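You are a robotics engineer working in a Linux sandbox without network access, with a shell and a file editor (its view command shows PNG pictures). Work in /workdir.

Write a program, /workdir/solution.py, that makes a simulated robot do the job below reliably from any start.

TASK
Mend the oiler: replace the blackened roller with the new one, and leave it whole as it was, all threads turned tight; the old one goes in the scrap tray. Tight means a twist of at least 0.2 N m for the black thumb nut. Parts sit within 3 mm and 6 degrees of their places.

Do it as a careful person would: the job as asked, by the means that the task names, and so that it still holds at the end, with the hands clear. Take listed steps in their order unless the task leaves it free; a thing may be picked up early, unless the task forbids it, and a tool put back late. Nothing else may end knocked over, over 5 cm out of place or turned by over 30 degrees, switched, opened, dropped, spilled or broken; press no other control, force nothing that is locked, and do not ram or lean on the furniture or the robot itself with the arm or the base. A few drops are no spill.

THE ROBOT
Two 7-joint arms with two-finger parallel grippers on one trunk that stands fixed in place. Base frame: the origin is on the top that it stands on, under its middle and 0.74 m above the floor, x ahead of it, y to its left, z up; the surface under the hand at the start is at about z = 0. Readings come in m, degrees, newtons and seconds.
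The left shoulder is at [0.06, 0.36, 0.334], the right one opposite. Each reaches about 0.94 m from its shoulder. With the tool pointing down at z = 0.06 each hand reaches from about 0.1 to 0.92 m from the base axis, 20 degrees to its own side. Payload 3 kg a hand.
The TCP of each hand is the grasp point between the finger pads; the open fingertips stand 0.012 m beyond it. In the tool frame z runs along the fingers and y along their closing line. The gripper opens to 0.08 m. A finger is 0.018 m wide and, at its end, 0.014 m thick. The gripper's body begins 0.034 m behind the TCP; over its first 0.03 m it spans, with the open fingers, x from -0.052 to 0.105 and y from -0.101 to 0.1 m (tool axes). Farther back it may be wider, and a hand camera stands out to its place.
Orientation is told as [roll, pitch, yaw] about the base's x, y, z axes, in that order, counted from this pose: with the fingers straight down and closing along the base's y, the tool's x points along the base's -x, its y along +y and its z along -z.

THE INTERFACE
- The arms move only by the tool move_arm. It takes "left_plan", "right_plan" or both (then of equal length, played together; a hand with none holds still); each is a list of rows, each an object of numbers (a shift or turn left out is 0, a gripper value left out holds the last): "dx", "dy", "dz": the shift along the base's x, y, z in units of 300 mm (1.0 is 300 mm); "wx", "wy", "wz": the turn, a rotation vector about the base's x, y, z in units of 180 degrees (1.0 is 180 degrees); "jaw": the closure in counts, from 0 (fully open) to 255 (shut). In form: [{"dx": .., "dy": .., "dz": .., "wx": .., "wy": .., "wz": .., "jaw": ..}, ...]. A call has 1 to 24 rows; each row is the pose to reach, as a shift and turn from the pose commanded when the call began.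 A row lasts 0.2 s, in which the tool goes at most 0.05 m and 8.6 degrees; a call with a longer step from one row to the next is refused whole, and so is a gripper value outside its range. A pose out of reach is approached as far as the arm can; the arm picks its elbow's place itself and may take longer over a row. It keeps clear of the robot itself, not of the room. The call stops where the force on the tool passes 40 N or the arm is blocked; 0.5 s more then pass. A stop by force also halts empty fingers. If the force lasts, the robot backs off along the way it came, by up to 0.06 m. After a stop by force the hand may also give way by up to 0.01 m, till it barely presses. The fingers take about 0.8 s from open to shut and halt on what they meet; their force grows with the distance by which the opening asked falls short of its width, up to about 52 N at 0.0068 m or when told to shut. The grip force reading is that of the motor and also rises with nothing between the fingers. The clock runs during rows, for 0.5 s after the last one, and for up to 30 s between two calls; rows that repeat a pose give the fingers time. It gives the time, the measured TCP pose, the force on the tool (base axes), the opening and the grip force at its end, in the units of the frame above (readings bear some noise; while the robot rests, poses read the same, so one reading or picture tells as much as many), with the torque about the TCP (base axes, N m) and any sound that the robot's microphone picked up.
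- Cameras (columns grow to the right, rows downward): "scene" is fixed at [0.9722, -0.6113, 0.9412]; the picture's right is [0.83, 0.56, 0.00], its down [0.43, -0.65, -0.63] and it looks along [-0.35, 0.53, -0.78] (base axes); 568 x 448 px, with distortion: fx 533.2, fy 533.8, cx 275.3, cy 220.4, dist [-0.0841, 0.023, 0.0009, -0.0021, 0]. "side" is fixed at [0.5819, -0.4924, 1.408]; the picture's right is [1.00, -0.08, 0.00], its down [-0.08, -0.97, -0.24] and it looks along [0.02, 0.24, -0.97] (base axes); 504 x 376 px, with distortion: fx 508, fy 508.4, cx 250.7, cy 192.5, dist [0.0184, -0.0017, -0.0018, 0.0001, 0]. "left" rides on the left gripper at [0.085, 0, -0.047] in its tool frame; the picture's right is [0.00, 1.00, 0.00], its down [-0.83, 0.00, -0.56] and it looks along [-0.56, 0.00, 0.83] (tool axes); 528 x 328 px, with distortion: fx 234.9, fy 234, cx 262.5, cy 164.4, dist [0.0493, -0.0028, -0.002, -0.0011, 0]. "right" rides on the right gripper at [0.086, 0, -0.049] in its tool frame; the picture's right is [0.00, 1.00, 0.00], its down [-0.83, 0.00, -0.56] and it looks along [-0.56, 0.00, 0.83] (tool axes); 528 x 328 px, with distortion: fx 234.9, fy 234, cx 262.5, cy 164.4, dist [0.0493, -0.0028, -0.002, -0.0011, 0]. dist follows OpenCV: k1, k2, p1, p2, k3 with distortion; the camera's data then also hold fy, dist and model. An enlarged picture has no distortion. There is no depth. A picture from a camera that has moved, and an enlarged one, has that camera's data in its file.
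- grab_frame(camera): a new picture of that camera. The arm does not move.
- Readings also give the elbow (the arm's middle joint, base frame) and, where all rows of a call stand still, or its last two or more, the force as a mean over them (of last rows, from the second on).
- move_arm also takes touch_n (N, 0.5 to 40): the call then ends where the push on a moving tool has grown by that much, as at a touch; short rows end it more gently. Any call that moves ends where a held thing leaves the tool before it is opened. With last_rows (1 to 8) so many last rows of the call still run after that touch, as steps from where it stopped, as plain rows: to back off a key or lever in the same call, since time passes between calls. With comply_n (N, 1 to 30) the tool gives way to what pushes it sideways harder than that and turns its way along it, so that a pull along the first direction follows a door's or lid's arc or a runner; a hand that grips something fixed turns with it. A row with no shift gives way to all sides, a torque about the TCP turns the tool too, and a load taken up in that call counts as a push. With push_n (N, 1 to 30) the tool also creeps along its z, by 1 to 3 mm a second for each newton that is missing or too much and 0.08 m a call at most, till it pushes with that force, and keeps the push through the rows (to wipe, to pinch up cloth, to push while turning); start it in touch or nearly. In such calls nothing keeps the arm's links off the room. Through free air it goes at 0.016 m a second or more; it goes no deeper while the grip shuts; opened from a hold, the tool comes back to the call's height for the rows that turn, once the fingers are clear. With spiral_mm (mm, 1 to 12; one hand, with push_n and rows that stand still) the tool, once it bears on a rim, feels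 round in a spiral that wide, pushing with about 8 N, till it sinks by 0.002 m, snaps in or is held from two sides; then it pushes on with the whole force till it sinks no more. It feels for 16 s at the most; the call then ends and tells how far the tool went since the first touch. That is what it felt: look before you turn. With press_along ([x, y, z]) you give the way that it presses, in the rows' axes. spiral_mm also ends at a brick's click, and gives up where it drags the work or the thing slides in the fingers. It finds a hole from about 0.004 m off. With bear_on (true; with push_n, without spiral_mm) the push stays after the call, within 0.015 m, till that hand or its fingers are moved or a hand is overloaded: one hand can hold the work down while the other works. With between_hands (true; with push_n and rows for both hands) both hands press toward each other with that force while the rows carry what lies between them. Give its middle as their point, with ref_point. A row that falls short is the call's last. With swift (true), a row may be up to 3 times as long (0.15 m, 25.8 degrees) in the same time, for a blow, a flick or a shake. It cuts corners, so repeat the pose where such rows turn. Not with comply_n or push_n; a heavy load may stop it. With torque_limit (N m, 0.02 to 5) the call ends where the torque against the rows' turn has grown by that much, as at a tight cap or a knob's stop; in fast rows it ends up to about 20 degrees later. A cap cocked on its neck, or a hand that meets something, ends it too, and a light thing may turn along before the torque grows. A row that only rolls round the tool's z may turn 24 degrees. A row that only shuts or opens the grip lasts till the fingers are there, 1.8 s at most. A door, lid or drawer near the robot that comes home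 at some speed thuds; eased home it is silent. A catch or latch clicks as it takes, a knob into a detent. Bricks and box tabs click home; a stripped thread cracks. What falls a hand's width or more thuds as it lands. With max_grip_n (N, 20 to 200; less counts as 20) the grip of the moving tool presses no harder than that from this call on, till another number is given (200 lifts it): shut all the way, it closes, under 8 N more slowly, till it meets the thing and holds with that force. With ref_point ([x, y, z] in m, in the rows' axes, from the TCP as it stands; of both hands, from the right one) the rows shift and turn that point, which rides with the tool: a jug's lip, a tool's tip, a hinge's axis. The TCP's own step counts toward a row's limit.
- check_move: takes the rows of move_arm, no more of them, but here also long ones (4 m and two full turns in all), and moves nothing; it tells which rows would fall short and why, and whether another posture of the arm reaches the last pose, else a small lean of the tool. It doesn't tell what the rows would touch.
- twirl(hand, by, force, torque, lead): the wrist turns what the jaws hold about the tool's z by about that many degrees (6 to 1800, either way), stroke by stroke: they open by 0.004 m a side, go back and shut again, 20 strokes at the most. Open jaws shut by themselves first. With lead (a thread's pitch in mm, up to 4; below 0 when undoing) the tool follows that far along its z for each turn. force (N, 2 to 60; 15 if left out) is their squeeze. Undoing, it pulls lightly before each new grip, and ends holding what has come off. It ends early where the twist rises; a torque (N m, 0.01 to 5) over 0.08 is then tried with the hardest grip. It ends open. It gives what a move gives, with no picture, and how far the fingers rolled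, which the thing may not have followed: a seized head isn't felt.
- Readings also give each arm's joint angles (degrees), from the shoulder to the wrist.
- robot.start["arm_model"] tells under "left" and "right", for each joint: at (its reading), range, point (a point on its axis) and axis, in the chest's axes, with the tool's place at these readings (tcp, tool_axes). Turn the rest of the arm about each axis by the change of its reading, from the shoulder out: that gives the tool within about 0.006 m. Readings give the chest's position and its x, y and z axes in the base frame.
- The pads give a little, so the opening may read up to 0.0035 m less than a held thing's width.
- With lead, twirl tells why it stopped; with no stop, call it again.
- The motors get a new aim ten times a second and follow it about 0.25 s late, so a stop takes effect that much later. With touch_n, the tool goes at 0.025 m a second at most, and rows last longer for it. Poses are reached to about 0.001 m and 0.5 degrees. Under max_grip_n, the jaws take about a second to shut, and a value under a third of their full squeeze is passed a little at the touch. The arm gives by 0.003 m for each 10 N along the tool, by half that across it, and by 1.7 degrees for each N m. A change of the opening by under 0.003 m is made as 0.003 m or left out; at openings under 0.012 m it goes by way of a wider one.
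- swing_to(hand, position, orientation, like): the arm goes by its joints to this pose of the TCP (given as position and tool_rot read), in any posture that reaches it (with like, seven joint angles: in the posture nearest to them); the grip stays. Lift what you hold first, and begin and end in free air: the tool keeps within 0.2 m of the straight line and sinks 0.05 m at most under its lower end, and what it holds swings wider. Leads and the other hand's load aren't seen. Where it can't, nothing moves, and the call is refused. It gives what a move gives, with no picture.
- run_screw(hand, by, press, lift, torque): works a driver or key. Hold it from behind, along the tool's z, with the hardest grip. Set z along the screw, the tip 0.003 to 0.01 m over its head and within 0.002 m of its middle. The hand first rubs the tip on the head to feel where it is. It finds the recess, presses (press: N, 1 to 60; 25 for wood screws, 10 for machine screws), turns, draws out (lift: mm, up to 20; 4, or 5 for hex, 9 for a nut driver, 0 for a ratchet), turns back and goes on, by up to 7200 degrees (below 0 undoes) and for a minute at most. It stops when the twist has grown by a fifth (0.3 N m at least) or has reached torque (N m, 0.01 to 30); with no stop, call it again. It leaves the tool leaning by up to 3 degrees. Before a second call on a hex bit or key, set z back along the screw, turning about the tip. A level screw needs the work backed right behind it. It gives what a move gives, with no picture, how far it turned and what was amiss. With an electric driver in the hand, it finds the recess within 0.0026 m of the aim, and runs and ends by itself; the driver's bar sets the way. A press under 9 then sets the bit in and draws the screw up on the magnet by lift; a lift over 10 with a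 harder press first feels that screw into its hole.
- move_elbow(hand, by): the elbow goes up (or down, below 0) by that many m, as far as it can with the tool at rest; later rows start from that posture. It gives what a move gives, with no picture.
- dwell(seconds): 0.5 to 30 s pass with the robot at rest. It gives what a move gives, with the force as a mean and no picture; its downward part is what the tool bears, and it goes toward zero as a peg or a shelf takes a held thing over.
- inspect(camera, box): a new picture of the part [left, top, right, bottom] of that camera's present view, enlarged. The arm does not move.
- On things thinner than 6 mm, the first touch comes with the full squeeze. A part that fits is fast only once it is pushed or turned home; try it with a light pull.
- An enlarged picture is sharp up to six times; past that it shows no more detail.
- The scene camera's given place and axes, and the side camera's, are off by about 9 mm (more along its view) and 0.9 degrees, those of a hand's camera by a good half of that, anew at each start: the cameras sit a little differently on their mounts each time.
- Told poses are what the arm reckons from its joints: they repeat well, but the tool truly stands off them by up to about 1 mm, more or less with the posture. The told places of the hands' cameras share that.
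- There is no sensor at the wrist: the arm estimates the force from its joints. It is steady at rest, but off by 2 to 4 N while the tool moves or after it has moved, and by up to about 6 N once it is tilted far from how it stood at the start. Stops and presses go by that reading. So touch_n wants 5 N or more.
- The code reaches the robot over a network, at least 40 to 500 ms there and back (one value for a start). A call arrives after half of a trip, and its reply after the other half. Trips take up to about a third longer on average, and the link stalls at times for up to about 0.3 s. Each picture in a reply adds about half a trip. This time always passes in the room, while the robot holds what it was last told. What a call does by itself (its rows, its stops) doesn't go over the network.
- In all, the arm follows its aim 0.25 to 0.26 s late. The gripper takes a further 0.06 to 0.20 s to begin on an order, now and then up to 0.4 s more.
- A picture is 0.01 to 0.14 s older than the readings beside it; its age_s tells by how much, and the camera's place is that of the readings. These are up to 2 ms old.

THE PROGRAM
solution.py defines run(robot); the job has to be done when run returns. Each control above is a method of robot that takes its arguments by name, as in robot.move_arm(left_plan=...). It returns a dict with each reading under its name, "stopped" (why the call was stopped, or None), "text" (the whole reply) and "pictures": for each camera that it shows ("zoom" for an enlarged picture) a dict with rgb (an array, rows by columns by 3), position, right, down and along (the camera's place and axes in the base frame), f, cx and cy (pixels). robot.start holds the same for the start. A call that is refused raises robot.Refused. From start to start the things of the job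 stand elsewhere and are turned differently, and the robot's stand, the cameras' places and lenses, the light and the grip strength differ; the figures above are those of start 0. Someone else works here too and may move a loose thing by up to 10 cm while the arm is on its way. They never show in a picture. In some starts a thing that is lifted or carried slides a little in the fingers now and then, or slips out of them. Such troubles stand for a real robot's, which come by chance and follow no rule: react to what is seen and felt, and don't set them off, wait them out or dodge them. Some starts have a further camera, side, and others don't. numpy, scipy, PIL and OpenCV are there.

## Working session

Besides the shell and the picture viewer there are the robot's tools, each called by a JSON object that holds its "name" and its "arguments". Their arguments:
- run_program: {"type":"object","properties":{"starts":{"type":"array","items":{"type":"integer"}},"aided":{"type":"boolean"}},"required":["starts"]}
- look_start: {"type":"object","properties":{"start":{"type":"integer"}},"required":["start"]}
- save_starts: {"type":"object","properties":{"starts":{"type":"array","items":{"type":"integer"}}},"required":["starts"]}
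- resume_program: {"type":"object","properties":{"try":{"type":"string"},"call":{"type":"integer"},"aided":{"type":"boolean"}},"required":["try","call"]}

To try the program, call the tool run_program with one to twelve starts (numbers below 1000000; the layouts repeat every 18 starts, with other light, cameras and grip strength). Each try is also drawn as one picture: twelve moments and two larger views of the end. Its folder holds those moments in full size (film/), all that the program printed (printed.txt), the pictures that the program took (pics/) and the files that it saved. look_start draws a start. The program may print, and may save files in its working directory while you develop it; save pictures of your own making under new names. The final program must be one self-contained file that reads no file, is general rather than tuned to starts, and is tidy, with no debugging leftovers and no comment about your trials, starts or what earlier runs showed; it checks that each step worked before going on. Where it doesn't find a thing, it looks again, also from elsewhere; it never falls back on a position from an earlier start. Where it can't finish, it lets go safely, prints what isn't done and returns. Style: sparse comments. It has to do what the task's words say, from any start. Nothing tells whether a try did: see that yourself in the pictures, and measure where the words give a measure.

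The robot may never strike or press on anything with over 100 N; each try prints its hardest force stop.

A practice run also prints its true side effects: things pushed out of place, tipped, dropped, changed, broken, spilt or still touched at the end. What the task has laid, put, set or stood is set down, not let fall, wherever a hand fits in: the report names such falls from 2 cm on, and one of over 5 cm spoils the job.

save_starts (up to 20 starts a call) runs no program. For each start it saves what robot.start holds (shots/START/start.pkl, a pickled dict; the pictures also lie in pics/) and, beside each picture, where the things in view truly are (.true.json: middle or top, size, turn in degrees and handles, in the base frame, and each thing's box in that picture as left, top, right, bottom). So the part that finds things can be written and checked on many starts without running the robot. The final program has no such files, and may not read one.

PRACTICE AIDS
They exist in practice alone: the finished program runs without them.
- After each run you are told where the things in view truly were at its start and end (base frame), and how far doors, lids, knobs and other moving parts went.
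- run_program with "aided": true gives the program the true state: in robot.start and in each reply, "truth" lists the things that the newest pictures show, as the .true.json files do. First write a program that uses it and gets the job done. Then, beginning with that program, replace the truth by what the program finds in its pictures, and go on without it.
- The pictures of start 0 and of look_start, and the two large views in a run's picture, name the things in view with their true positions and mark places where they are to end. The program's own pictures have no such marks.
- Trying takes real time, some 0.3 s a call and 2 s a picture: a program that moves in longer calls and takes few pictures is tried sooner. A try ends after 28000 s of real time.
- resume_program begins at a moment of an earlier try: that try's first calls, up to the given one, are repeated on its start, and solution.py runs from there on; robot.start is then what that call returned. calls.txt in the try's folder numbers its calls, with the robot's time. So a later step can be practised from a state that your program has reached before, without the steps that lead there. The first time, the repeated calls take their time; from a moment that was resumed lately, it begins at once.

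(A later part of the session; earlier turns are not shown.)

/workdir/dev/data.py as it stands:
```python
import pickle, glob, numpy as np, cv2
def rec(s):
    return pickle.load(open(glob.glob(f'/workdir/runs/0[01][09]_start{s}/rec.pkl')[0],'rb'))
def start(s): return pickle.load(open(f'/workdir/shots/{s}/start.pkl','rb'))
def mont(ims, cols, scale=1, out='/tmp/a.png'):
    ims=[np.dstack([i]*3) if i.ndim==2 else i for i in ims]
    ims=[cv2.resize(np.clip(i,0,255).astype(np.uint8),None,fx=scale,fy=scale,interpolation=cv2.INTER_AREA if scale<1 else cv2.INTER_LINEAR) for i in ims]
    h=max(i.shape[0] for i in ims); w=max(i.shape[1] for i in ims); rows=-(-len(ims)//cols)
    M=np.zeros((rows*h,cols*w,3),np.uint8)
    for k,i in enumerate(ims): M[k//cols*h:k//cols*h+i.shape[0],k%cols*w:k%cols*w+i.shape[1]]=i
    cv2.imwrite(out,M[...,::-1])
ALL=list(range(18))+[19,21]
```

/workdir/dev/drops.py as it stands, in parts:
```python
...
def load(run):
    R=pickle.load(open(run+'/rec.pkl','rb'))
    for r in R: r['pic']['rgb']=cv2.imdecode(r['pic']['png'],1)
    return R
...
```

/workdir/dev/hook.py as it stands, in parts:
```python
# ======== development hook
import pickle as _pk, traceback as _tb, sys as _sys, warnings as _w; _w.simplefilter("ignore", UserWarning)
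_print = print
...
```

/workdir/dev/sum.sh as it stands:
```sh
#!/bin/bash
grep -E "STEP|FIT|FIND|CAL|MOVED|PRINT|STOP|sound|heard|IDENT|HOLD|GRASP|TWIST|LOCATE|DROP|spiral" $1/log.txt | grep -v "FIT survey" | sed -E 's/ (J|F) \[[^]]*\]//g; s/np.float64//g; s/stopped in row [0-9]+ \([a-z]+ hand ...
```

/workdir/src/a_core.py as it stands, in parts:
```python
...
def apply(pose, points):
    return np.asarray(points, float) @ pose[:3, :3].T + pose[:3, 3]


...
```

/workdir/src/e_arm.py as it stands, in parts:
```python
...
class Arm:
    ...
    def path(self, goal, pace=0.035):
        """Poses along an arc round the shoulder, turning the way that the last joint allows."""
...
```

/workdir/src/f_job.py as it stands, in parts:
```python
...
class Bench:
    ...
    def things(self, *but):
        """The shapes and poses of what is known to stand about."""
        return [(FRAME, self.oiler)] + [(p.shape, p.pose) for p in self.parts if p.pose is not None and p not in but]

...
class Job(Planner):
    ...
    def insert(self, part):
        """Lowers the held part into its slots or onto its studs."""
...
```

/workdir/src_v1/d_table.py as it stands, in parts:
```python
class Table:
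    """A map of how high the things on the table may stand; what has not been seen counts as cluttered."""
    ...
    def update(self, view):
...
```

{"name": "run_program", "arguments": {"starts": [56,57,58,59,60,61,62,63], "aided": true}}

```text
start 56: the program ran to its end; ended at 945 s after 450 calls; force stops 0; side effects: none; picture: runs/016_start56/film.png
truly, at the start (base frame, m): new roller middle [0.607, -0.323, 0.015], turned 15.0 degrees; yellow upper roller middle [0.5, -0.145, 0.06], turned 0.0 degrees; oiler bridge middle [0.5, -0.145, 0.115], turned 0.0 degrees; black thumb nut middle [0.443, -0.163, 0.107], turned 0.0 degrees; black thumb nut middle [0.557, -0.127, 0.107], turned 0.0 degrees; blackened roller middle [0.5, -0.145, 0.03], turned 0.0 degrees; scrap tray top [0.765, -0.03, 0.004], turned 0.0 degrees; oiler leaflet middle [0.595, 0.244, 0.133], turned 13.0 degrees; wooden roller rest middle [0.696, -0.276, 0.016], turned -4.0 degrees; scrap tray middle [0.765, -0.03, 0.015], turned 0.0 degrees
truly, at the end (base frame, m): new roller middle [0.501, -0.145, 0.03], turned 180.0 degrees; yellow upper roller middle [0.5, -0.145, 0.06], turned 0.0 degrees; oiler bridge middle [0.499, -0.145, 0.115], turned -1.0 degrees; black thumb nut middle [0.443, -0.163, 0.113], turned 69.0 degrees; black thumb nut middle [0.557, -0.127, 0.113], turned -83.0 degrees; blackened roller middle [0.764, -0.029, 0.019], turned 0.0 degrees; scrap tray top [0.765, -0.03, 0.004], turned 0.0 degrees; wooden roller rest middle [0.696, -0.276, 0.016], turned -4.0 degrees; scrap tray middle [0.765, -0.03, 0.015], turned 0.0 degrees; oiler leaflet middle [0.595, 0.244, 0.133], turned 13.0 degrees; grey parts tray middle [0.235, -0.075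, 0.008], turned 0.0 degrees
[82 207.5] the part slipped out of the fingers
[138 326.7] the part slipped out of the fingers
[238 518.4] the wick bar has been moved
[283 596.7] the part slipped out of the fingers
[324 674.8] the part slipped out of the fingers
solution.py:1354: UserWarning: Gimbal lock detected. Setting third angle to zero since it is not possible to uniquely determine all angles.
  before = getattr(s, 'hold', None); out = old(s, *a); after(s, out, before, *a); return out
[386 826.2] the part slipped out of the fingers
end 450 944.5

start 57: the program ran to its end; ended at 841 s after 400 calls; force stops 0; side effects: none; picture: runs/016_start57/film.png
truly, at the start (base frame, m): new roller middle [0.351, 0.293, 0.015], turned 75.0 degrees; yellow upper roller middle [0.6, 0.145, 0.06], turned 180.0 degrees; oiler bridge middle [0.6, 0.145, 0.115], turned 180.0 degrees; black thumb nut middle [0.657, 0.163, 0.107], turned 180.0 degrees; black thumb nut middle [0.543, 0.127, 0.107], turned 180.0 degrees; blackened roller middle [0.6, 0.145, 0.03], turned 180.0 degrees; scrap tray top [0.419, 0.05, 0.004], turned -179.0 degrees; oiler leaflet middle [0.608, -0.197, 0.133], turned 170.0 degrees; scrap tray middle [0.419, 0.05, 0.015], turned -179.0 degrees; wooden roller rest middle [0.447, 0.318, 0.016], turned -150.0 degrees
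truly, at the end (base frame, m): new roller middle [0.6, 0.145, 0.03], turned 0.0 degrees; yellow upper roller middle [0.601, 0.145, 0.06], turned -180.0 degrees; oiler bridge middle [0.599, 0.145, 0.115], turned -180.0 degrees; black thumb nut middle [0.657, 0.163, 0.113], turned 177.0 degrees; black thumb nut middle [0.543, 0.127, 0.113], turned -70.0 degrees; blackened roller middle [0.41, 0.049, 0.019], turned -178.0 degrees; scrap tray top [0.419, 0.05, 0.004], turned -179.0 degrees; scrap tray middle [0.419, 0.05, 0.015], turned -179.0 degrees; wooden roller rest middle [0.447, 0.318, 0.016], turned -150.0 degrees; oiler leaflet middle [0.608, -0.197, 0.133], turned 170.0 degrees; grey parts tray middle [0.865, 0.075, 0.008], turned 180.0 degrees
[50 126.8] the part slipped out of the fingers
[122 310.1] the part slipped out of the fingers
[142 365.8] the part slipped out of the fingers
[281 616.6] the part slipped out of the fingers
[305 672.7] the part slipped out of the fingers
[367 781.6] the part slipped out of the fingers
end 400 840.7

start 58: the program ran to its end; ended at 1404 s after 505 calls; force stops 1, the hardest at 40 N; side effects: none; picture: runs/016_start58/film.png
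truly, at the start (base frame, m): new roller middle [0.56, -0.07, 0.015], turned -165.0 degrees; yellow upper roller middle [0.6, -0.145, 0.06], turned 0.0 degrees; red wick bar middle [0.6, -0.145, 0.082], turned 0.0 degrees; oiler bridge middle [0.6, -0.145, 0.115], turned 0.0 degrees; black thumb nut middle [0.543, -0.163, 0.107], turned 0.0 degrees; black thumb nut middle [0.657, -0.127, 0.107], turned 0.0 degrees; blackened roller middle [0.6, -0.145, 0.03], turned 0.0 degrees; scrap tray top [0.865, -0.03, 0.004], turned 0.0 degrees; oiler leaflet middle [0.475, 0.226, 0.133], turned -10.0 degrees; grey parts tray middle [0.335, -0.075, 0.008], turned 0.0 degrees
truly, at the end (base frame, m): new roller middle [0.56, -0.07, 0.015], turned -165.0 degrees; yellow upper roller middle [0.6, -0.145, 0.06], turned 0.0 degrees; red wick bar middle [0.6, -0.145, 0.082], turned 0.0 degrees; oiler bridge middle [0.543, -0.324, 0.02], turned 26.0 degrees; black thumb nut middle [0.676, -0.28, 0.007], turned -86.0 degrees; black thumb nut middle [0.565, -0.316, 0.007], turned -64.0 degrees; blackened roller middle [0.6, -0.145, 0.03], turned 0.0 degrees; scrap tray top [0.865, -0.03, 0.004], turned 0.0 degrees; grey parts tray middle [0.335, -0.075, 0.008], turned 0.0 degrees; wooden roller rest middle [0.84, -0.16, 0.016], turned 0.0 degrees
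[49 126.4] the part slipped out of the fingers
[95 248.0] the part slipped out of the fingers
[130 328.6] the part slipped out of the fingers
[150 391.9] the hand met something on its way to the bridge
solution.py:1354: UserWarning: Gimbal lock detected. Setting third angle to zero since it is not possible to uniquely determine all angles.
  before = getattr(s, 'hold', None); out = old(s, *a); after(s, out, before, *a); return out
[234 653.1] the hand met something on its way to the bridge
[252 703.4] the hand met something on its way to the bridge
[270 756.1] the hand met something on its way to the bridge
[291 809.6] the hand met something on its way to the bridge
[333 941.5] the hand met something on its way to the bridge
[352 991.5] the hand met something on its way to the bridge
[368 1038.9] the hand met something on its way to the bridge
[384 1086.2] the hand met something on its way to the bridge
[405 1138.3] the hand met something on its way to the bridge
[424 1194.5] the hand met something on its way to the bridge
[442 1245.8] the hand met something on its way to the bridge
[463 1296.7] the hand met something on its way to the bridge
[482 1348.3] the hand met something on its way to the bridge
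[503 1399.6] the hand met something on its way to the bridge
[503 1399.6] Stopped, as too many tries with the bridge. Not done: take off the bridge, take off the wi
end 505 1403.9

start 59: the program ran to its end; ended at 695 s after 267 calls; force stops 0; side effects: none; picture: runs/016_start59/film.png
truly, at the start (base frame, m): new roller middle [0.641, -0.248, 0.015], turned 148.0 degrees; yellow upper roller middle [0.5, -0.145, 0.06], turned 0.0 degrees; red wick bar middle [0.5, -0.145, 0.082], turned 0.0 degrees; oiler bridge middle [0.5, -0.145, 0.115], turned 0.0 degrees; black thumb nut middle [0.443, -0.163, 0.107], turned 0.0 degrees; black thumb nut middle [0.557, -0.127, 0.107], turned 0.0 degrees; blackened roller middle [0.5, -0.145, 0.03], turned 0.0 degrees; scrap tray top [0.765, -0.03, 0.004], turned 0.0 degrees; oiler leaflet middle [0.395, 0.24, 0.133], turned 9.0 degrees; scrap tray middle [0.765, -0.03, 0.015], turned 0.0 degrees
truly, at the end (base frame, m): new roller middle [0.641, -0.248, 0.015], turned 148.0 degrees; yellow upper roller middle [0.5, -0.146, 0.06], turned 0.0 degrees; red wick bar middle [0.508, -0.093, 0.044], turned -46.0 degrees; oiler bridge middle [0.516, -0.025, 0.023], turned -6.0 degrees; black thumb nut middle [0.5, -0.278, 0.007], turned -176.0 degrees; black thumb nut middle [0.59, -0.308, 0.007], turned -1.0 degrees; blackened roller middle [0.5, -0.145, 0.03], turned 0.0 degrees; scrap tray top [0.763, -0.021, 0.004], turned 1.0 degrees; scrap tray middle [0.763, -0.021, 0.015], turned 1.0 degrees; wooden roller rest middle [0.74, -0.16, 0.016], turned 0.0 degrees
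[80 206.9] the part slipped out of the fingers
[115 275.1] the part slipped out of the fingers
[136 333.5] the part slipped out of the fingers
[154 387.6] the part slipped out of the fingers
[254 661.9] the fingers missed the wick bar
[265 678.8] Stopped, as the wick bar cannot be gripped as it lies. Not done: take off the wick bar, ta
end 267 694.7

start 60: the program ran to its end; ended at 737 s after 290 calls; force stops 0; side effects: wj oiler nut1 on the floor; picture: runs/016_start60/film.png
truly, at the start (base frame, m): new roller middle [0.582, -0.203, 0.015], turned 5.0 degrees; yellow upper roller middle [0.5, -0.145, 0.06], turned 0.0 degrees; red wick bar middle [0.5, -0.145, 0.082], turned 0.0 degrees; oiler bridge middle [0.5, -0.145, 0.115], turned 0.0 degrees; black thumb nut middle [0.443, -0.163, 0.107], turned 0.0 degrees; black thumb nut middle [0.557, -0.127, 0.107], turned 0.0 degrees; blackened roller middle [0.5, -0.145, 0.03], turned 0.0 degrees; scrap tray top [0.765, -0.03, 0.004], turned 0.0 degrees; oiler leaflet middle [0.505, 0.209, 0.133], turned -4.0 degrees; scrap tray middle [0.765, -0.03, 0.015], turned 0.0 degrees; wooden roller rest middle [0.74, -0.16, 0.016], turned 0.0 degrees
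truly, at the end (base frame, m): new roller middle [0.582, -0.203, 0.015], turned 5.0 degrees; yellow upper roller middle [0.5, -0.145, 0.06], turned 0.0 degrees; red wick bar middle [0.5, -0.145, 0.082], turned 0.0 degrees; oiler bridge middle [0.5, -0.145, 0.115], turned 0.0 degrees; black thumb nut middle [0.481, -0.324, 0.007], turned 75.0 degrees; black thumb nut middle [1.29, -1.615, -0.733], turned 164.0 degrees; blackened roller middle [0.5, -0.145, 0.03], turned 0.0 degrees; scrap tray top [0.765, -0.03, 0.004], turned 0.0 degrees; grey parts tray middle [0.235, -0.075, 0.008], turned 0.0 degrees; oiler leaflet middle [0.505, 0.209, 0.133], turned -4.0 degrees
[50 123.5] the part slipped out of the fingers
[111 285.1] the part slipped out of the fingers
[288 721.8] Stopped, as the second thumb nut was not found. Not done: take off the second thumb nut, t
end 290 737.0

start 61: the program ran to its end; ended at 1004 s after 359 calls; force stops 0; side effects: none; picture: runs/016_start61/film.png
truly, at the start (base frame, m): new roller middle [0.677, -0.231, 0.015], turned -145.0 degrees; yellow upper roller middle [0.6, -0.145, 0.06], turned 0.0 degrees; oiler bridge middle [0.6, -0.145, 0.115], turned 0.0 degrees; black thumb nut middle [0.543, -0.163, 0.107], turned 0.0 degrees; black thumb nut middle [0.657, -0.127, 0.107], turned 0.0 degrees; blackened roller middle [0.6, -0.145, 0.03], turned 0.0 degrees; scrap tray top [0.865, -0.03, 0.004], turned 0.0 degrees; oiler leaflet middle [0.662, 0.199, 0.133], turned 10.0 degrees; grey parts tray middle [0.335, -0.075, 0.008], turned 0.0 degrees
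truly, at the end (base frame, m): new roller middle [0.693, -0.254, 0.015], turned -145.0 degrees; yellow upper roller middle [0.6, -0.145, 0.06], turned 0.0 degrees; red wick bar middle [0.6, -0.145, 0.082], turned 0.0 degrees; oiler bridge middle [0.64, -0.213, 0.023], turned -21.0 degrees; black thumb nut middle [0.47, -0.29, 0.007], turned -94.0 degrees; black thumb nut middle [0.556, -0.294, 0.007], turned 75.0 degrees; blackened roller middle [0.6, -0.145, 0.03], turned 0.0 degrees; scrap tray top [0.865, -0.03, 0.004], turned 0.0 degrees; grey parts tray middle [0.335, -0.075, 0.008], turned 0.0 degrees; oiler leaflet middle [0.662, 0.199, 0.133], turned 10.0 degrees; wooden roller rest middle [0.84, -0.16, 0.016], turned 0.0 degrees; scrap tray middle [0.865, -0.03, 0.015], turned 0.0 degrees
[47 116.9] the part slipped out of the fingers
[92 225.8] the part slipped out of the fingers
[115 279.1] the part slipped out of the fingers
[151 385.1] the part slipped out of the fingers
[182 451.1] the part slipped out of the fingers
[357 984.9] Stopped, as the bridge was not found. Not done: take off the bridge, take off the wick bar
end 359 1004.3

start 62: the program ran to its end; ended at 1180 s after 547 calls; force stops 0; side effects: none; picture: runs/016_start62/film.png
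truly, at the start (base frame, m): new roller middle [0.581, -0.211, 0.015], turned -11.0 degrees; yellow upper roller middle [0.55, -0.145, 0.06], turned 0.0 degrees; oiler bridge middle [0.55, -0.145, 0.115], turned 0.0 degrees; black thumb nut middle [0.493, -0.163, 0.107], turned 0.0 degrees; black thumb nut middle [0.607, -0.127, 0.107], turned 0.0 degrees; blackened roller middle [0.55, -0.145, 0.03], turned 0.0 degrees; scrap tray top [0.815, -0.03, 0.004], turned 0.0 degrees; oiler leaflet middle [0.465, 0.169, 0.133], turned 0.0 degrees
truly, at the end (base frame, m): new roller middle [0.581, -0.211, 0.015], turned -11.0 degrees; yellow upper roller middle [0.764, -0.267, 0.015], turned 137.0 degrees; red wick bar middle [0.436, -0.3, 0.008], turned -45.0 degrees; oiler bridge middle [0.626, -0.295, 0.023], turned 0.0 degrees; black thumb nut middle [0.506, -0.279, 0.007], turned 139.0 degrees; black thumb nut middle [0.7, -0.16, 0.007], turned -29.0 degrees; blackened roller middle [0.446, -0.056, 0.015], turned 89.0 degrees; scrap tray top [0.815, -0.03, 0.004], turned 0.0 degrees; oiler leaflet middle [0.465, 0.169, 0.133], turned 0.0 degrees; grey parts tray middle [0.285, -0.075, 0.008], turned 0.0 degrees
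[75 200.9] the part slipped out of the fingers
[94 241.6] the part slipped out of the fingers
[113 286.9] the part slipped out of the fingers
[146 369.4] the part slipped out of the fingers
[180 443.0] the part slipped out of the fingers
[249 574.1] the part slipped out of the fingers
[270 615.7] the hand met something on its way to the blackened roller
[294 662.3] the hand met something on its way to the blackened roller
[315 705.1] the hand met something on its way to the blackened roller
[335 746.7] the hand met something on its way to the blackened roller
[355 788.0] the hand met something on its way to the blackened roller
[375 829.6] the hand met something on its way to the blackened roller
[397 873.7] the hand met something on its way to the blackened roller
[417 915.2] the hand met something on its way to the blackened roller
[439 959.0] the hand met something on its way to the blackened roller
[462 1004.4] the hand met something on its way to the blackened roller
[483 1048.0] the hand met something on its way to the blackened roller
[502 1088.6] the hand met something on its way to the blackened roller
[525 1133.3] the hand met something on its way to the blackened roller
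[545 1175.3] the hand met something on its way to the blackened roller
[545 1175.3] Stopped, as too many tries with the blackened roller. Not done: scrap the blackened roller
end 547 1179.8

start 63: the program ran to its end; ended at 810 s after 399 calls; force stops 0; side effects: none; picture: runs/016_start63/film.png
truly, at the start (base frame, m): new roller middle [0.575, -0.063, 0.015], turned 143.0 degrees; yellow upper roller middle [0.5, -0.145, 0.06], turned 0.0 degrees; red wick bar middle [0.5, -0.145, 0.082], turned 0.0 degrees; oiler bridge middle [0.5, -0.145, 0.115], turned 0.0 degrees; black thumb nut middle [0.443, -0.163, 0.107], turned 0.0 degrees; black thumb nut middle [0.557, -0.127, 0.107], turned 0.0 degrees; blackened roller middle [0.5, -0.145, 0.03], turned 0.0 degrees; scrap tray top [0.765, -0.03, 0.004], turned 0.0 degrees; oiler leaflet middle [0.518, 0.227, 0.133], turned 11.0 degrees
truly, at the end (base frame, m): new roller middle [0.5, -0.145, 0.03], turned 0.0 degrees; yellow upper roller middle [0.5, -0.145, 0.06], turned 0.0 degrees; red wick bar middle [0.5, -0.145, 0.082], turned 0.0 degrees; oiler bridge middle [0.501, -0.145, 0.115], turned 0.0 degrees; black thumb nut middle [0.443, -0.163, 0.113], turned 70.0 degrees; black thumb nut middle [0.557, -0.127, 0.113], turned 162.0 degrees; blackened roller middle [0.765, -0.029, 0.019], turned 0.0 degrees; scrap tray top [0.765, -0.03, 0.004], turned 0.0 degrees; grey parts tray middle [0.235, -0.075, 0.008], turned 0.0 degrees; wooden roller rest middle [0.74, -0.16, 0.016], turned 0.0 degrees; oiler leaflet middle [0.518, 0.227, 0.133], turned 11.0 degrees
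[96 241.7] the part slipped out of the fingers
[126 315.3] the part slipped out of the fingers
[192 446.9] the part slipped out of the fingers
[262 570.4] the wick bar has been moved
[326 674.2] the part slipped out of the fingers
[369 752.2] the part slipped out of the fingers
end 399 810.3
```

```bash
cd /workdir; sed -i 's/^import pickle as _pk, traceback as _tb, sys as _sys/import pickle as _pk, traceback as _tb, sys as _sys, warnings as _w; _w.simplefilter("ignore", UserWarning)/' dev/hook.py; dev/sum.sh runs/016_start58 175 | sed -n '/STEP 2/,$p' | sed 's/take_off>//; s/pick>//' | head -40
```

```text
STEP 2 bridge take_off call 119
   GRASP bridge [0.0, 0.0, 32.0, 0.0, 0.0, 90.0] hand [599.6, -144.9, 124.0, 0.0, 0.0, 89.9]
DROPPED bridge row 1
PRINT Trying again: the part slipped out of the fingers
LOCATE bridge call 131
   IDENT bridge 0.69 [543.7, -309.4, 39.7, -134.6, -12.1, 32.8] tilt 133 err [-0.2, -0.2, 0.3] -0.2 true [0.538, -0.294, 0.024] 133
   GRASP bridge [0.0, 0.0, 30.0, 180.0, 0.0, 106.7] hand [535.8, -289.1, 19.1, 0.0, 46.6, -68.9]
147 387.0 take>lower [0.5365, -0.2893, 0.0776] [-0.8, 46.8, -69.3] Tz 0.16 op 0.0399 0.0 STOP  touch
148 389.0 take>lower [0.5366, -0.2887, 0.0577] [-0.7, 46.8, -69.3] Tz 0.15 op 0.0399 0.1 STOP  touch
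149 390.4 take>lower [0.5369, -0.2893, 0.0536] [-0.7, 46.8, -69.3] Tz -0.1 op 0.0399 0.0 STOP  touch
150 391.9 take>lower [0.5354, -0.2887, 0.0426] [-0.7, 46.8, -69.3] Tz 0.07 op 0.0399 0.0 STOP  the force on the tool passed its limit at 40 N (the readings are f
PRINT Trying again: the hand met something on its way to the bridge
LOCATE bridge call 152
   IDENT bridge 0.55 [550.4, -341.8, 29.2, -114.5, 0.1, 26.0] tilt 115 err [-0.2, 0.7, -0.7] -0.0 true [0.541, -0.322, 0.02] 112
   IDENT bridge 0.54 [550.5, -341.7, 29.3, -114.8, 0.0, 25.9] tilt 115 err [-0.1, 0.7, -0.8] -0.1 true [0.541, -0.322, 0.02] 112
   IDENT bridge 0.32 [538.5, -317.4, 43.3, -147.6, -20.8, 38.7] tilt 142 err [9.2, -15.9, 7.7] 12.7 true [0.541, -0.322, 0.02] 112
   IDENT bridge 0.26 [599.9, -145.1, 91.9, 1.4, -0.8, -0.1] tilt 2 err [59.5, 178.7, 89.8] -26.1 true [0.541, -0.322, 0.02] 112
   IDENT bridge 0.56 [550.4, -341.7, 29.5, -114.4, 0.0, 26.0] tilt 114 err [-0.2, 0.4, -0.8] -0.0 true [0.541, -0.322, 0.02] 112
   IDENT bridge 0.57 [549.8, -341.4, 28.2, -112.7, 0.3, 26.0] tilt 113 err [-0.7, 0.7, 0.3] 0.0 true [0.541, -0.322, 0.02] 112
   IDENT bridge 0.61 [550.2, -341.1, 28.4, -112.9, 0.2, 26.0] tilt 113 err [-0.1, 0.5, 0.2] -0.0 true [0.541, -0.322, 0.02] 112
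   GRASP bridge [0.0, 0.0, 30.0, 89.8, -90.0, 0.0] hand [538.1, -316.3, 16.7, -0.0, 22.9, 116.1]
233 651.9 take>lower [0.5377, -0.3156, 0.0605] [0.0, 23.1, 116.0] Tz 0.14 op 0.0399 0.1 STOP  touch
234 653.1 take>lower [0.5378, -0.3157, 0.0606] [0.0, 23.1, 116.0] Tz -0.03 op 0.0399 0.1 STOP  touch
PRINT Trying again: the hand met something on its way to the bridge
LOCATE bridge call 236
   IDENT bridge 0.6 [550.4, -341.0, 28.6, -112.6, 0.0, 26.0] tilt 113 err [-0.8, 0.1, 0.5] -0.0 true [0.542, -0.322, 0.02] 112
   GRASP bridge [0.0, 0.0, 30.0, 0.0, 85.0, -90.0] hand [538.3, -316.1, 17.0, 0.0, -27.6, -64.0]
251 702.2 take>lower [0.5384, -0.3154, 0.0601] [-0.1, -27.6, -64.0] Tz -0.05 op 0.0399 0.1 STOP  touch
252 703.4 take>lower [0.5385, -0.3152, 0.0601] [-0.1, -27.6, -64.1] Tz -0.13 op 0.0399 0.0 STOP  touch
PRINT Trying again: the hand met something on its way to the bridge
LOCATE bridge call 254
   IDENT bridge 0.6 [550.4, -341.1, 28.4, -112.6, 0.3, 25.8] tilt 113 err [-0.8, 0.2, 0.5] -0.2 true [0.542, -0.322, 0.02] 112
   GRASP bridge [0.0, 0.0, 30.0, -0.0, -85.0, 89.7] hand [538.3, -316.2, 16.9, 0.0, 27.6, 115.9]
269 754.9 take>lower [0.5391, -0.3158, 0.0602] [0.0, 27.8, 116.2] Tz -0.11 op 0.0399 0.0 STOP  touch
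270 756.1 take>lower [0.5392, -0.3157, 0.0602] [-0.1, 27.8, 116.2] Tz -0.03 op 0.0399 0.0 STOP  touch
PRINT Trying again: the hand met something on its way to the bridge
LOCATE bridge call 272
   IDENT bridge 0.59 [550.7, -341.4, 28.5, -112.7, 0.1, 25.8] tilt 113 err [-0.2, 0.1, 1.0] -0.2 true [0.542, -0.323, 0.02] 112
   GRASP bridge [-0.0, 0.0, 30.0, -0.0, 85.0, -90.1] hand [538.6, -316.5, 16.9, -0.0, -27.7, -64.1]
PRINT Trying again: the hand met something on its way to the bridge
```

```bash
cd /workdir; dev/sum.sh runs/016_start59 175 | sed -n '/STEP 3/,$p' | sed 's/take_off>//; s/pick>//' | head -30; echo; dev/sum.sh runs/016_start61 175 | sed -n '/STEP 2/,$p' | sed 's/take_off>//; s/pick>//' | tail -22; echo;  dev/sum.sh runs/016_start62 175 | sed -n '/STEP 5/,$p' | sed 's/take_off>//; s/pick>//' | head -20
```

```text
STEP 3 wick bar take_off call 146
   GRASP wick bar [-8.0, 0.0, 14.0, 0.0, 0.0, 0.0] hand [492.0, -144.3, 89.0, 0.0, 0.0, -0.2]
DROPPED wick bar row 3
PRINT Trying again: the part slipped out of the fingers
LOCATE wick bar call 155
   IDENT wick bar 0.28 [513.5, -89.6, 34.6, -31.1, 6.3, 143.7] tilt 32 err [-1.4, -0.3, -3.8] 9.7 true [0.508, -0.093, 0.044] 63
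   IDENT wick bar 0.39 [661.4, -42.8, 19.4, -15.0, 19.9, 75.5] tilt 25 err [90.3, -132.9, -21.4] -58.5 true [0.508, -0.093, 0.044] 63
   IDENT wick bar 0.41 [499.8, -143.5, 75.7, 6.4, 2.0, 0.8] tilt 7 err [-10.0, -46.6, 44.3] 46.8 true [0.508, -0.093, 0.044] 63
   IDENT wick bar 0.49 [512.5, -92.6, 40.1, -23.3, 32.0, 135.4] tilt 39 err [-0.5, -1.2, 1.7] 1.4 true [0.508, -0.093, 0.044] 63
   IDENT wick bar 0.38 [500.0, -152.2, 67.7, -22.2, 0.0, 0.2] tilt 22 err [-8.2, -63.7, 7.0] 46.2 true [0.508, -0.093, 0.044] 63
   IDENT wick bar 0.43 [500.2, -145.4, 76.9, -0.9, 1.8, 1.4] tilt 2 err [-10.1, -52.7, 39.2] 47.4 true [0.508, -0.093, 0.044] 63
   IDENT wick bar 0.49 [512.6, -92.8, 39.5, -23.3, 31.7, 135.2] tilt 39 err [-0.3, -0.9, 1.1] 1.2 true [0.508, -0.093, 0.044] 63
   IDENT wick bar 0.81 [735.3, -66.8, 22.9, 99.0, -1.0, 0.1] tilt 99 err [226.9, -29.0, -13.9] 46.1 true [0.508, -0.093, 0.044] 63
   GRASP wick bar [0.1, 5.7, 8.1, 90.0, 0.0, 180.0] hand [735.3, -75.7, 27.3, -9.0, 1.0, -179.9]
PRINT Trying again: the fingers missed the wick bar
LOCATE wick bar call 256
   MOVED scrap tray [0.765, -0.03, 0.015] [0.763, -0.021, 0.015]
   IDENT wick bar 0.83 [776.4, 28.3, 37.8, 130.1, 0.6, 1.2] tilt 130 err [270.9, -77.1, -78.8] 47.2 true [0.508, -0.093, 0.044] 63
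PRINT Stopped, as the wick bar cannot be gripped as it lies. Not done: take off the wick bar, take off the yellow roller, scrap the blackened roller, put in the new roller, pu

STEP 2 bridge take_off call 173
   GRASP bridge [0.0, 0.0, 32.0, 0.0, 0.0, 90.0] hand [599.9, -144.5, 124.0, 0.0, 0.0, 90.0]
DROPPED bridge row 2
PRINT Trying again: the part slipped out of the fingers
LOCATE bridge call 183
   IDENT bridge 0.3 [640.9, -153.2, 61.7, -30.0, -33.0, 117.6] tilt 43 err [65.1, -26.6, 12.1] -41.4 true [0.64, -0.213, 0.023] 168
   IDENT bridge 0.29 [598.9, -146.8, 93.1, -8.1, 1.8, 0.7] tilt 8 err [-42.5, 56.3, 100.5] 21.7 true [0.64, -0.213, 0.023] 168
   IDENT bridge 0.22 [597.4, -144.9, 90.0, 3.0, -3.8, 0.0] tilt 5 err [-38.0, 71.6, 89.0] 21.0 true [0.64, -0.213, 0.023] 168
   IDENT bridge 0.27 [602.2, -144.1, 92.2, 5.6, -1.8, 0.2] tilt 6 err [-35.3, 75.6, 86.3] 21.2 true [0.64, -0.213, 0.023] 168
   IDENT bridge 0.31 [600.5, -144.7, 88.4, 0.2, -3.3, -0.1] tilt 3 err [-35.9, 68.5, 90.3] 20.9 true [0.64, -0.213, 0.023] 168
   IDENT bridge 0.28 [598.2, -144.2, 92.2, 6.6, -1.7, -0.3] tilt 7 err [-40.0, 76.2, 85.1] 20.7 true [0.64, -0.213, 0.023] 168
   IDENT bridge 0.27 [599.8, -144.2, 89.4, 1.9, -2.2, -0.3] tilt 3 err [-38.0, 70.8, 88.6] 20.7 true [0.64, -0.213, 0.023] 168
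   IDENT bridge 0.21 [593.2, -142.8, 84.0, 14.3, -3.7, 0.1] tilt 15 err [-42.6, 83.8, 67.5] 21.1 true [0.64, -0.213, 0.023] 168
   IDENT bridge 0.24 [724.1, -283.6, 133.0, 0.1, -11.0, 32.8] tilt 11 err [52.8, -104.7, 125.0] 53.8 true [0.64, -0.213, 0.023] 168
   IDENT bridge 0.27 [599.4, -144.6, 91.7, 0.2, -2.1, -0.2] tilt 2 err [-38.3, 68.5, 93.0] 20.8 true [0.64, -0.213, 0.023] 168
   IDENT bridge 0.3 [599.5, -144.4, 90.1, 3.5, 3.8, 0.1] tilt 5 err [-44.7, 72.5, 83.0] 21.1 true [0.64, -0.213, 0.023] 168
   IDENT bridge 0.31 [600.6, -144.4, 90.1, 1.2, -3.5, -0.1] tilt 4 err [-35.3, 70.0, 90.9] 20.9 true [0.64, -0.213, 0.023] 168
   IDENT bridge 0.3 [600.5, -144.9, 89.3, 0.4, -3.9, -0.2] tilt 4 err [-35.2, 68.5, 91.3] 20.8 true [0.64, -0.213, 0.023] 168
   IDENT bridge 0.29 [600.5, -145.6, 90.8, -6.8, -1.3, 0.2] tilt 7 err [-37.8, 59.0, 99.1] 21.2 true [0.64, -0.213, 0.023] 168
   IDENT bridge 0.29 [601.2, -144.1, 91.2, -2.6, -0.3, 0.1] tilt 3 err [-38.3, 65.8, 94.5] 21.1 true [0.64, -0.213, 0.023] 168
   IDENT bridge 0.31 [714.5, -286.1, 134.9, 5.8, -11.6, 32.5] tilt 13 err [45.6, -90.5, 137.6] 53.5 true [0.64, -0.213, 0.023] 168
PRINT Stopped, as the bridge was not found. Not done: take off the bridge, take off the wick bar, take off the yellow roller, scrap the blackened roller, put in the new roller

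STEP 5 blackened roller throw_out call 223
   GRASP blackened roller [-12.0, 0.0, 18.0, 0.0, 0.0, 0.0] hand [538.1, -144.6, 33.0, 0.0, 0.0, -0.1]
   HOLD blackened roller [1.0, 0.1, -1.6, 0.0, 1.3, 0.0] err [1.7, -0.1, -1.4] -0.2 true [0.445, -0.029, 0.162] 0
   GRASP blackened roller [-32.0, 0.0, 18.0, 0.0, 0.0, 0.0] hand [445.3, -57.6, 18.0, 0.0, 0.0, 90.1]
   FIT confirm blackened roller 0.81 delta [-0.4, 0.2, 0.0, 0.0, 0.0, -0.3] err [1.0, 1.0, -0.0] -0.2 true [0.446, -0.027, 0.015] 0
   GRASP blackened roller [-32.0, 0.0, 18.0, 0.0, 0.0, 0.0] hand [444.9, -58.0, 18.0, 0.0, 0.0, 89.8]
   FIT confirm blackened roller 0.81 delta [0.1, -0.4, 0.0, 0.0, 0.0, 0.0] err [1.1, 0.7, -0.0] -0.2 true [0.446, -0.027, 0.015] 0
249 574.1 throw_out>take>lift>rise>go [0.4451, -0.0585, 0.1647] [0.3, 0.3, 89.6] Tz 0.05 op 0.0 33.9 STOP  the held thing left the tool
PRINT Trying again: the part slipped out of the fingers
LOCATE blackened roller call 250
   IDENT blackened roller 0.79 [437.4, -55.4, 2.4, 32.1, -0.7, 88.7] tilt 32 err [0.3, 0.6, -0.3] -0.3 true [0.446, -0.056, 0.015] 1
   GRASP blackened roller [16.0, 0.0, 18.0, 0.0, 12.0, 0.0] hand [445.7, -39.5, 18.0, 0.0, 12.0, 88.7]
   FIT confirm blackened roller 0.77 delta [-0.1, -0.6, 0.0, 0.0, 0.0, 0.1] err [0.3, 0.0, -0.0] -0.2 true [0.446, -0.056, 0.015] 1
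   GRASP blackened roller [-24.0, 0.0, 18.0, 0.0, -22.0, 0.0] hand [445.5, -79.7, 18.0, -0.0, -22.0, 88.8]
   FIT confirm blackened roller 0.84 delta [0.2, 0.1, 0.0, 0.0, 0.0, -0.3] err [0.5, 0.1, -0.0] -0.5 true [0.446, -0.056, 0.015] 1
268 613.1 throw_out>take>lower [0.4456, -0.0782, 0.048] [-0.5, -21.8, 88.9] Tz 0.27 op 0.0424 0.0 STOP  touch
269 614.5 throw_out>take>lower [0.446, -0.0778, 0.0442] [-0.9, -21.5, 89.4] Tz 0.1 op 0.0424 0.0 STOP  touch
270 615.7 throw_out>take>lower [0.4461, -0.078, 0.0444] [-0.9, -21.4, 89.4] Tz 0.26 op 0.0424 0.2 STOP  touch
PRINT Trying again: the hand met something on its way to the blackened roller
LOCATE blackened roller call 272
```

```bash
cd /workdir; python - <<'E'
import pickle,cv2,numpy as np
ims=[]
for s,n0 in ((58,131),(58,236),(59,155),(61,183),(62,250)):
    R=pickle.load(open(f'runs/016_start{s}/rec.pkl','rb')); rs=[r for r in R if r['n']>n0][:4]
    for r in rs[1:4]:
        im=cv2.imdecode(r['pic']['png'],1)[...,::-1].copy(); im=(255*(im/255.)**0.8).astype(np.uint8)
        cv2.putText(im,f"{s} {r['n']}",(4,14),0,0.5,(0,0,255),1); ims.append(im)
cv2.imwrite('/tmp/a.png',np.vstack([np.hstack(ims[i:i+3]) for i in range(0,len(ims),3)]))
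E
```

```text
(no output)
```

View /tmp/a.png

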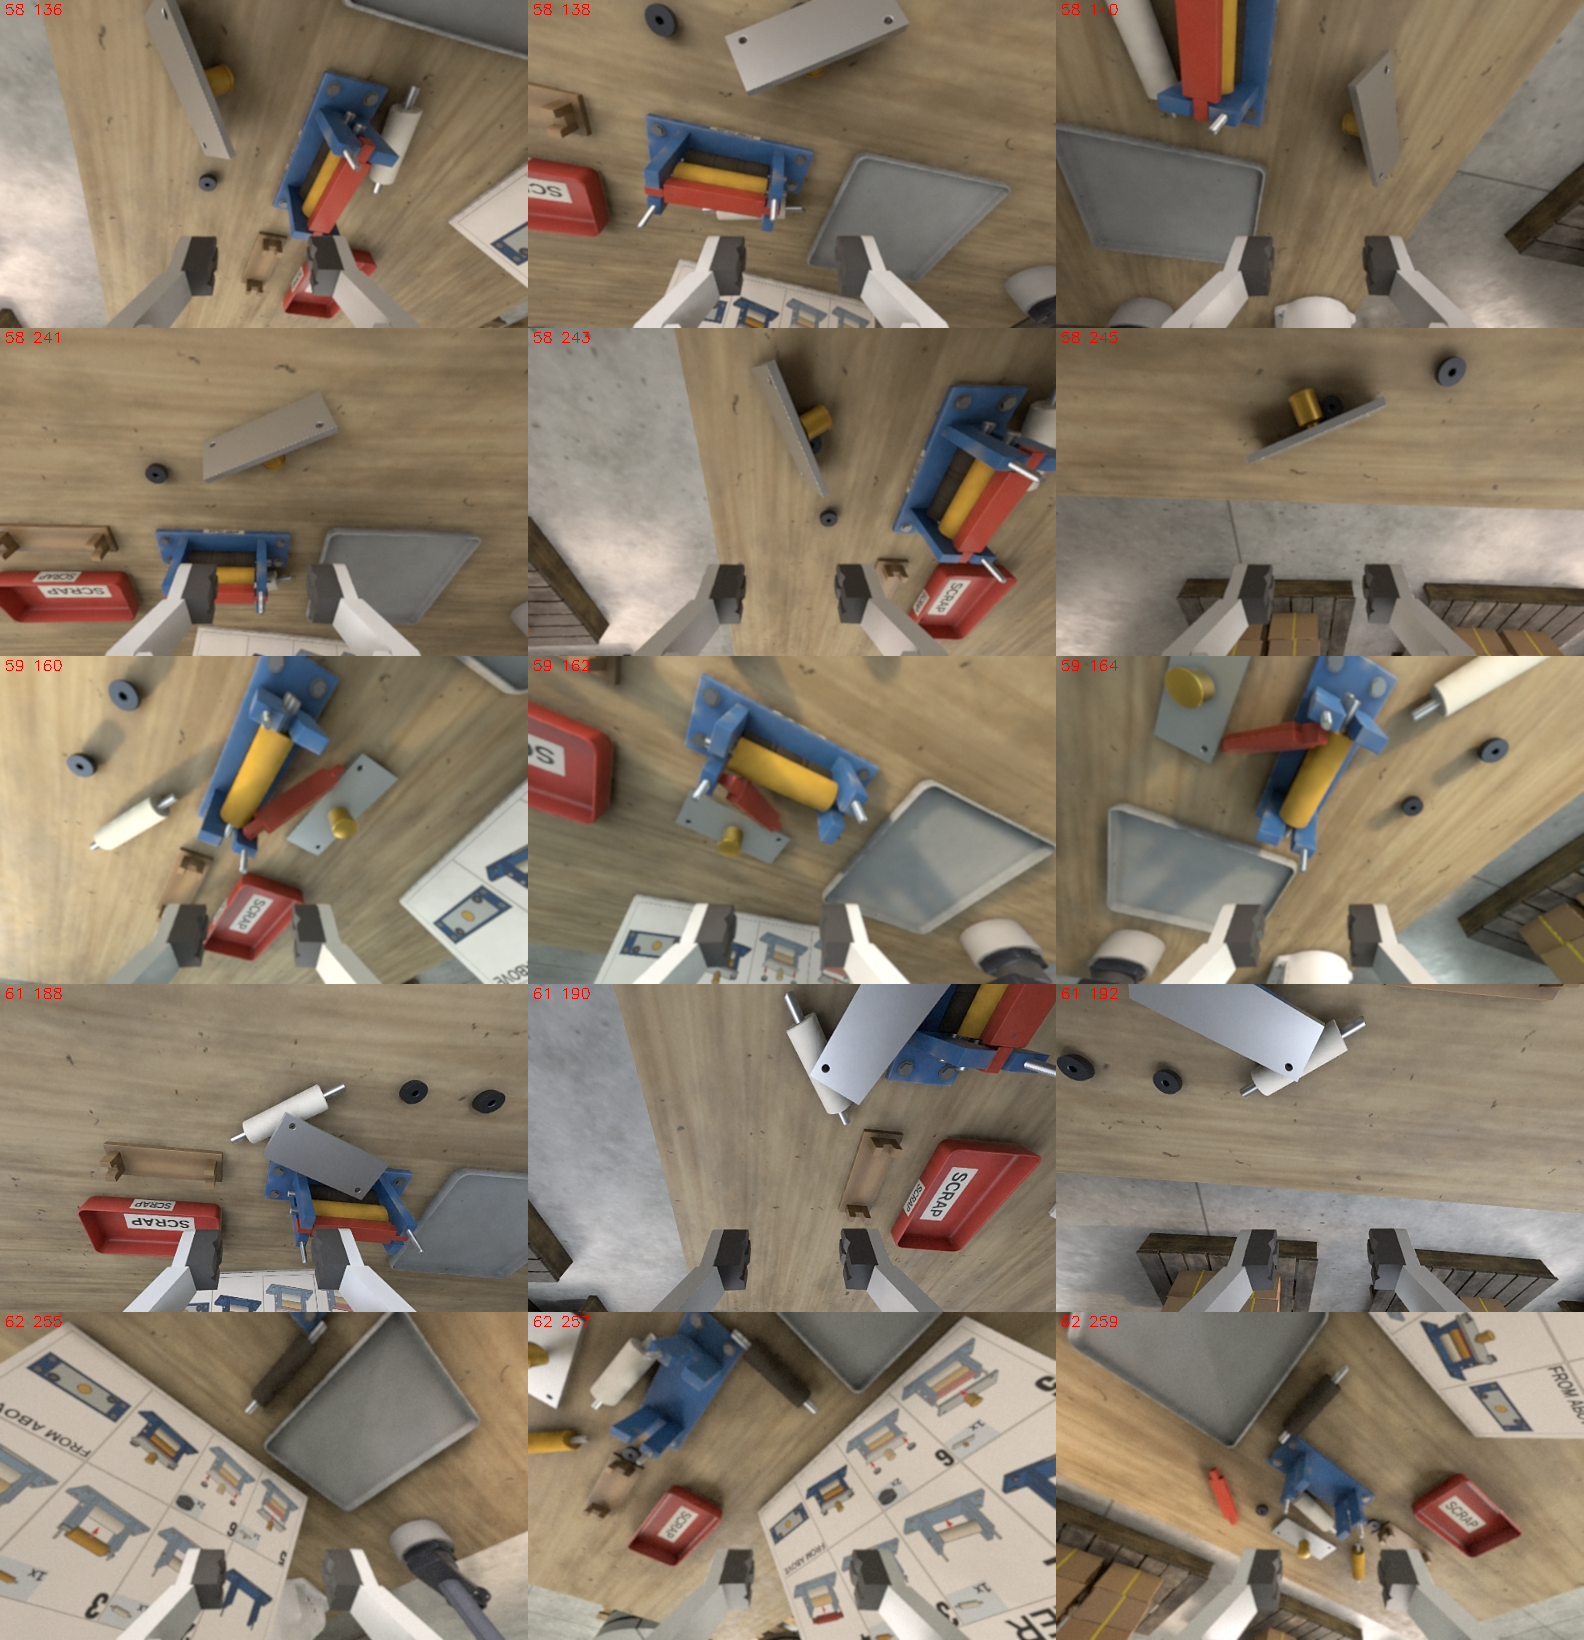

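```bash
cd /workdir; cat > dev/st.py <<'E'
import sys,time; sys.path.insert(0,'/workdir/dev')
from vis import *
def loadrec(run):
    R=pickle.load(open(run+'/rec.pkl','rb'))
    for r in R: r['pic']['rgb']=cv2.imdecode(r['pic']['png'],1)
    return R
def state(run,name,read=None):
    S=pickle.load(open(f'{run}/{name}.pkl','rb')); s=Job(type('F',(),dict(start=dict(read or {}))))
    s.__dict__.update(S['d']); s.arm = s.arms[S['side']]; s.arm.load = S['load']; s.table = Table(s.oiler[:2, 3])
    h = S['height'].astype(float); s.table.height = np.where(h > 0.2, Table.TALL, np.where(h > 0, Table.CLUTTER, 0))
    for p in s.parts:
        p.pose, p.seat, p.lost = S['parts'][p.name]
        if p.name == S['held']: s.held = p
    return s
def mapim(J):
    h=J.table.height; im=np.dstack([np.where(h>0.2,255,np.where(h>0,110,30))]*3).astype(np.uint8).copy()
    for shape,pose in J.things():
        for so in shape:
            q=((apply(pose,so.samples[:,:3])[:,:2]-J.table.points[0,0,:2])/Table.CELL).astype(int).clip(0,len(h)-1); im[q[:,0],q[:,1]]=(255,0,0)
    return im[::-1,::-1].copy()
E
ls runs/016_start62/*.pkl | xargs -n1 basename | tr '\n' ' '; python - <<'E'
import sys; sys.path.insert(0,'/workdir/dev')
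from st import *
run='/workdir/runs/016_start62'
mont([mapim(state(run,n))[60:-60,20:-100] for n in ('state0','state5','stateL250','stateL272')],4,1.2)
E
dev/sum.sh runs/016_start62 175 | sed -n '/STEP 5/,$p' | grep GRASP | cut -c26- | tail -22 | uniq
```

```text
rec.pkl state0.pkl state1.pkl state2.pkl state3.pkl state4.pkl state5.pkl stateF.pkl stateL114.pkl stateL147.pkl stateL181.pkl stateL250.pkl stateL272.pkl stateL296.pkl stateL317.pkl stateL337.pkl stateL357.pkl stateL377.pkl stateL399.pkl stateL419.pkl stateL441.pkl stateL464.pkl stateL485.pkl stateL504.pkl stateL527.pkl stateL76.pkl stateL95.pkl  [-20.0, 0.0, 18.0, 0.0, -22.0, 0.0] hand [445.1, -76.0, 18.0, 0.0, -22.0, 88.8]
 [-20.0, 0.0, 18.0, 0.0, -22.0, 0.0] hand [444.7, -75.3, 18.0, 0.0, -22.0, 88.5]
 [-20.0, 0.0, 18.0, 0.0, -22.0, 0.0] hand [445.0, -75.8, 18.0, -0.0, -22.0, 88.7]
 [-24.0, 0.0, 18.0, 0.0, -22.0, 0.0] hand [444.6, -79.2, 18.0, 0.0, -22.0, 88.6]
 [-24.0, 0.0, 18.0, 0.0, -22.0, 0.0] hand [444.9, -79.6, 18.0, 0.0, -22.0, 88.7]
 [-24.0, 0.0, 18.0, 0.0, -22.0, 0.0] hand [444.7, -79.0, 18.0, 0.0, -22.0, 88.5]
 [-24.0, 0.0, 18.0, 0.0, -22.0, 0.0] hand [444.9, -79.7, 18.0, 0.0, -22.0, 88.8]
 [-24.0, 0.0, 18.0, 0.0, -22.0, 0.0] hand [444.5, -78.9, 18.0, 0.0, -22.0, 88.5]
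 [-24.0, 0.0, 18.0, 0.0, -22.0, 0.0] hand [445.0, -79.8, 18.0, 0.0, -22.0, 88.8]
 [-24.0, 0.0, 18.0, 0.0, -22.0, 0.0] hand [444.4, -79.1, 18.0, -0.0, -22.0, 88.7]
 [-20.0, 0.0, 18.0, 0.0, -22.0, 0.0] hand [445.0, -75.7, 18.0, 0.0, -22.0, 88.6]
 [-24.0, 0.0, 18.0, 0.0, -22.0, 0.0] hand [444.6, -79.2, 18.0, 0.0, -22.0, 88.6]
 [-20.0, 0.0, 18.0, 0.0, -22.0, 0.0] hand [444.8, -75.8, 18.0, -0.0, -22.0, 88.8]
 [-20.0, 0.0, 18.0, 0.0, -22.0, 0.0] hand [444.7, -75.5, 18.0, 0.0, -22.0, 88.6]
 [-24.0, 0.0, 18.0, 0.0, -22.0, 0.0] hand [445.0, -79.7, 18.0, 0.0, -22.0, 88.8]
 [-24.0, 0.0, 18.0, 0.0, -22.0, 0.0] hand [444.5, -78.9, 18.0, -0.0, -22.0, 88.6]
 [-24.0, 0.0, 18.0, 0.0, -22.0, 0.0] hand [444.8, -79.6, 18.0, 0.0, -22.0, 88.7]
 [-24.0, 0.0, 18.0, 0.0, -22.0, 0.0] hand [444.3, -78.9, 18.0, -0.0, -22.0, 88.6]
 [-20.0, 0.0, 18.0, 0.0, -22.0, 0.0] hand [444.9, -75.9, 18.0, 0.0, -22.0, 88.8]
 [-20.0, 0.0, 18.0, 0.0, -22.0, 0.0] hand [444.6, -75.2, 18.0, 0.0, -22.0, 88.5]
 [-20.0, 0.0, 18.0, 0.0, -22.0, 0.0] hand [444.9, -75.9, 18.0, 0.0, -22.0, 88.7]
 [-24.0, 0.0, 18.0, 0.0, -22.0, 0.0] hand [444.4, -78.9, 18.0, 0.0, -22.0, 88.5]
```

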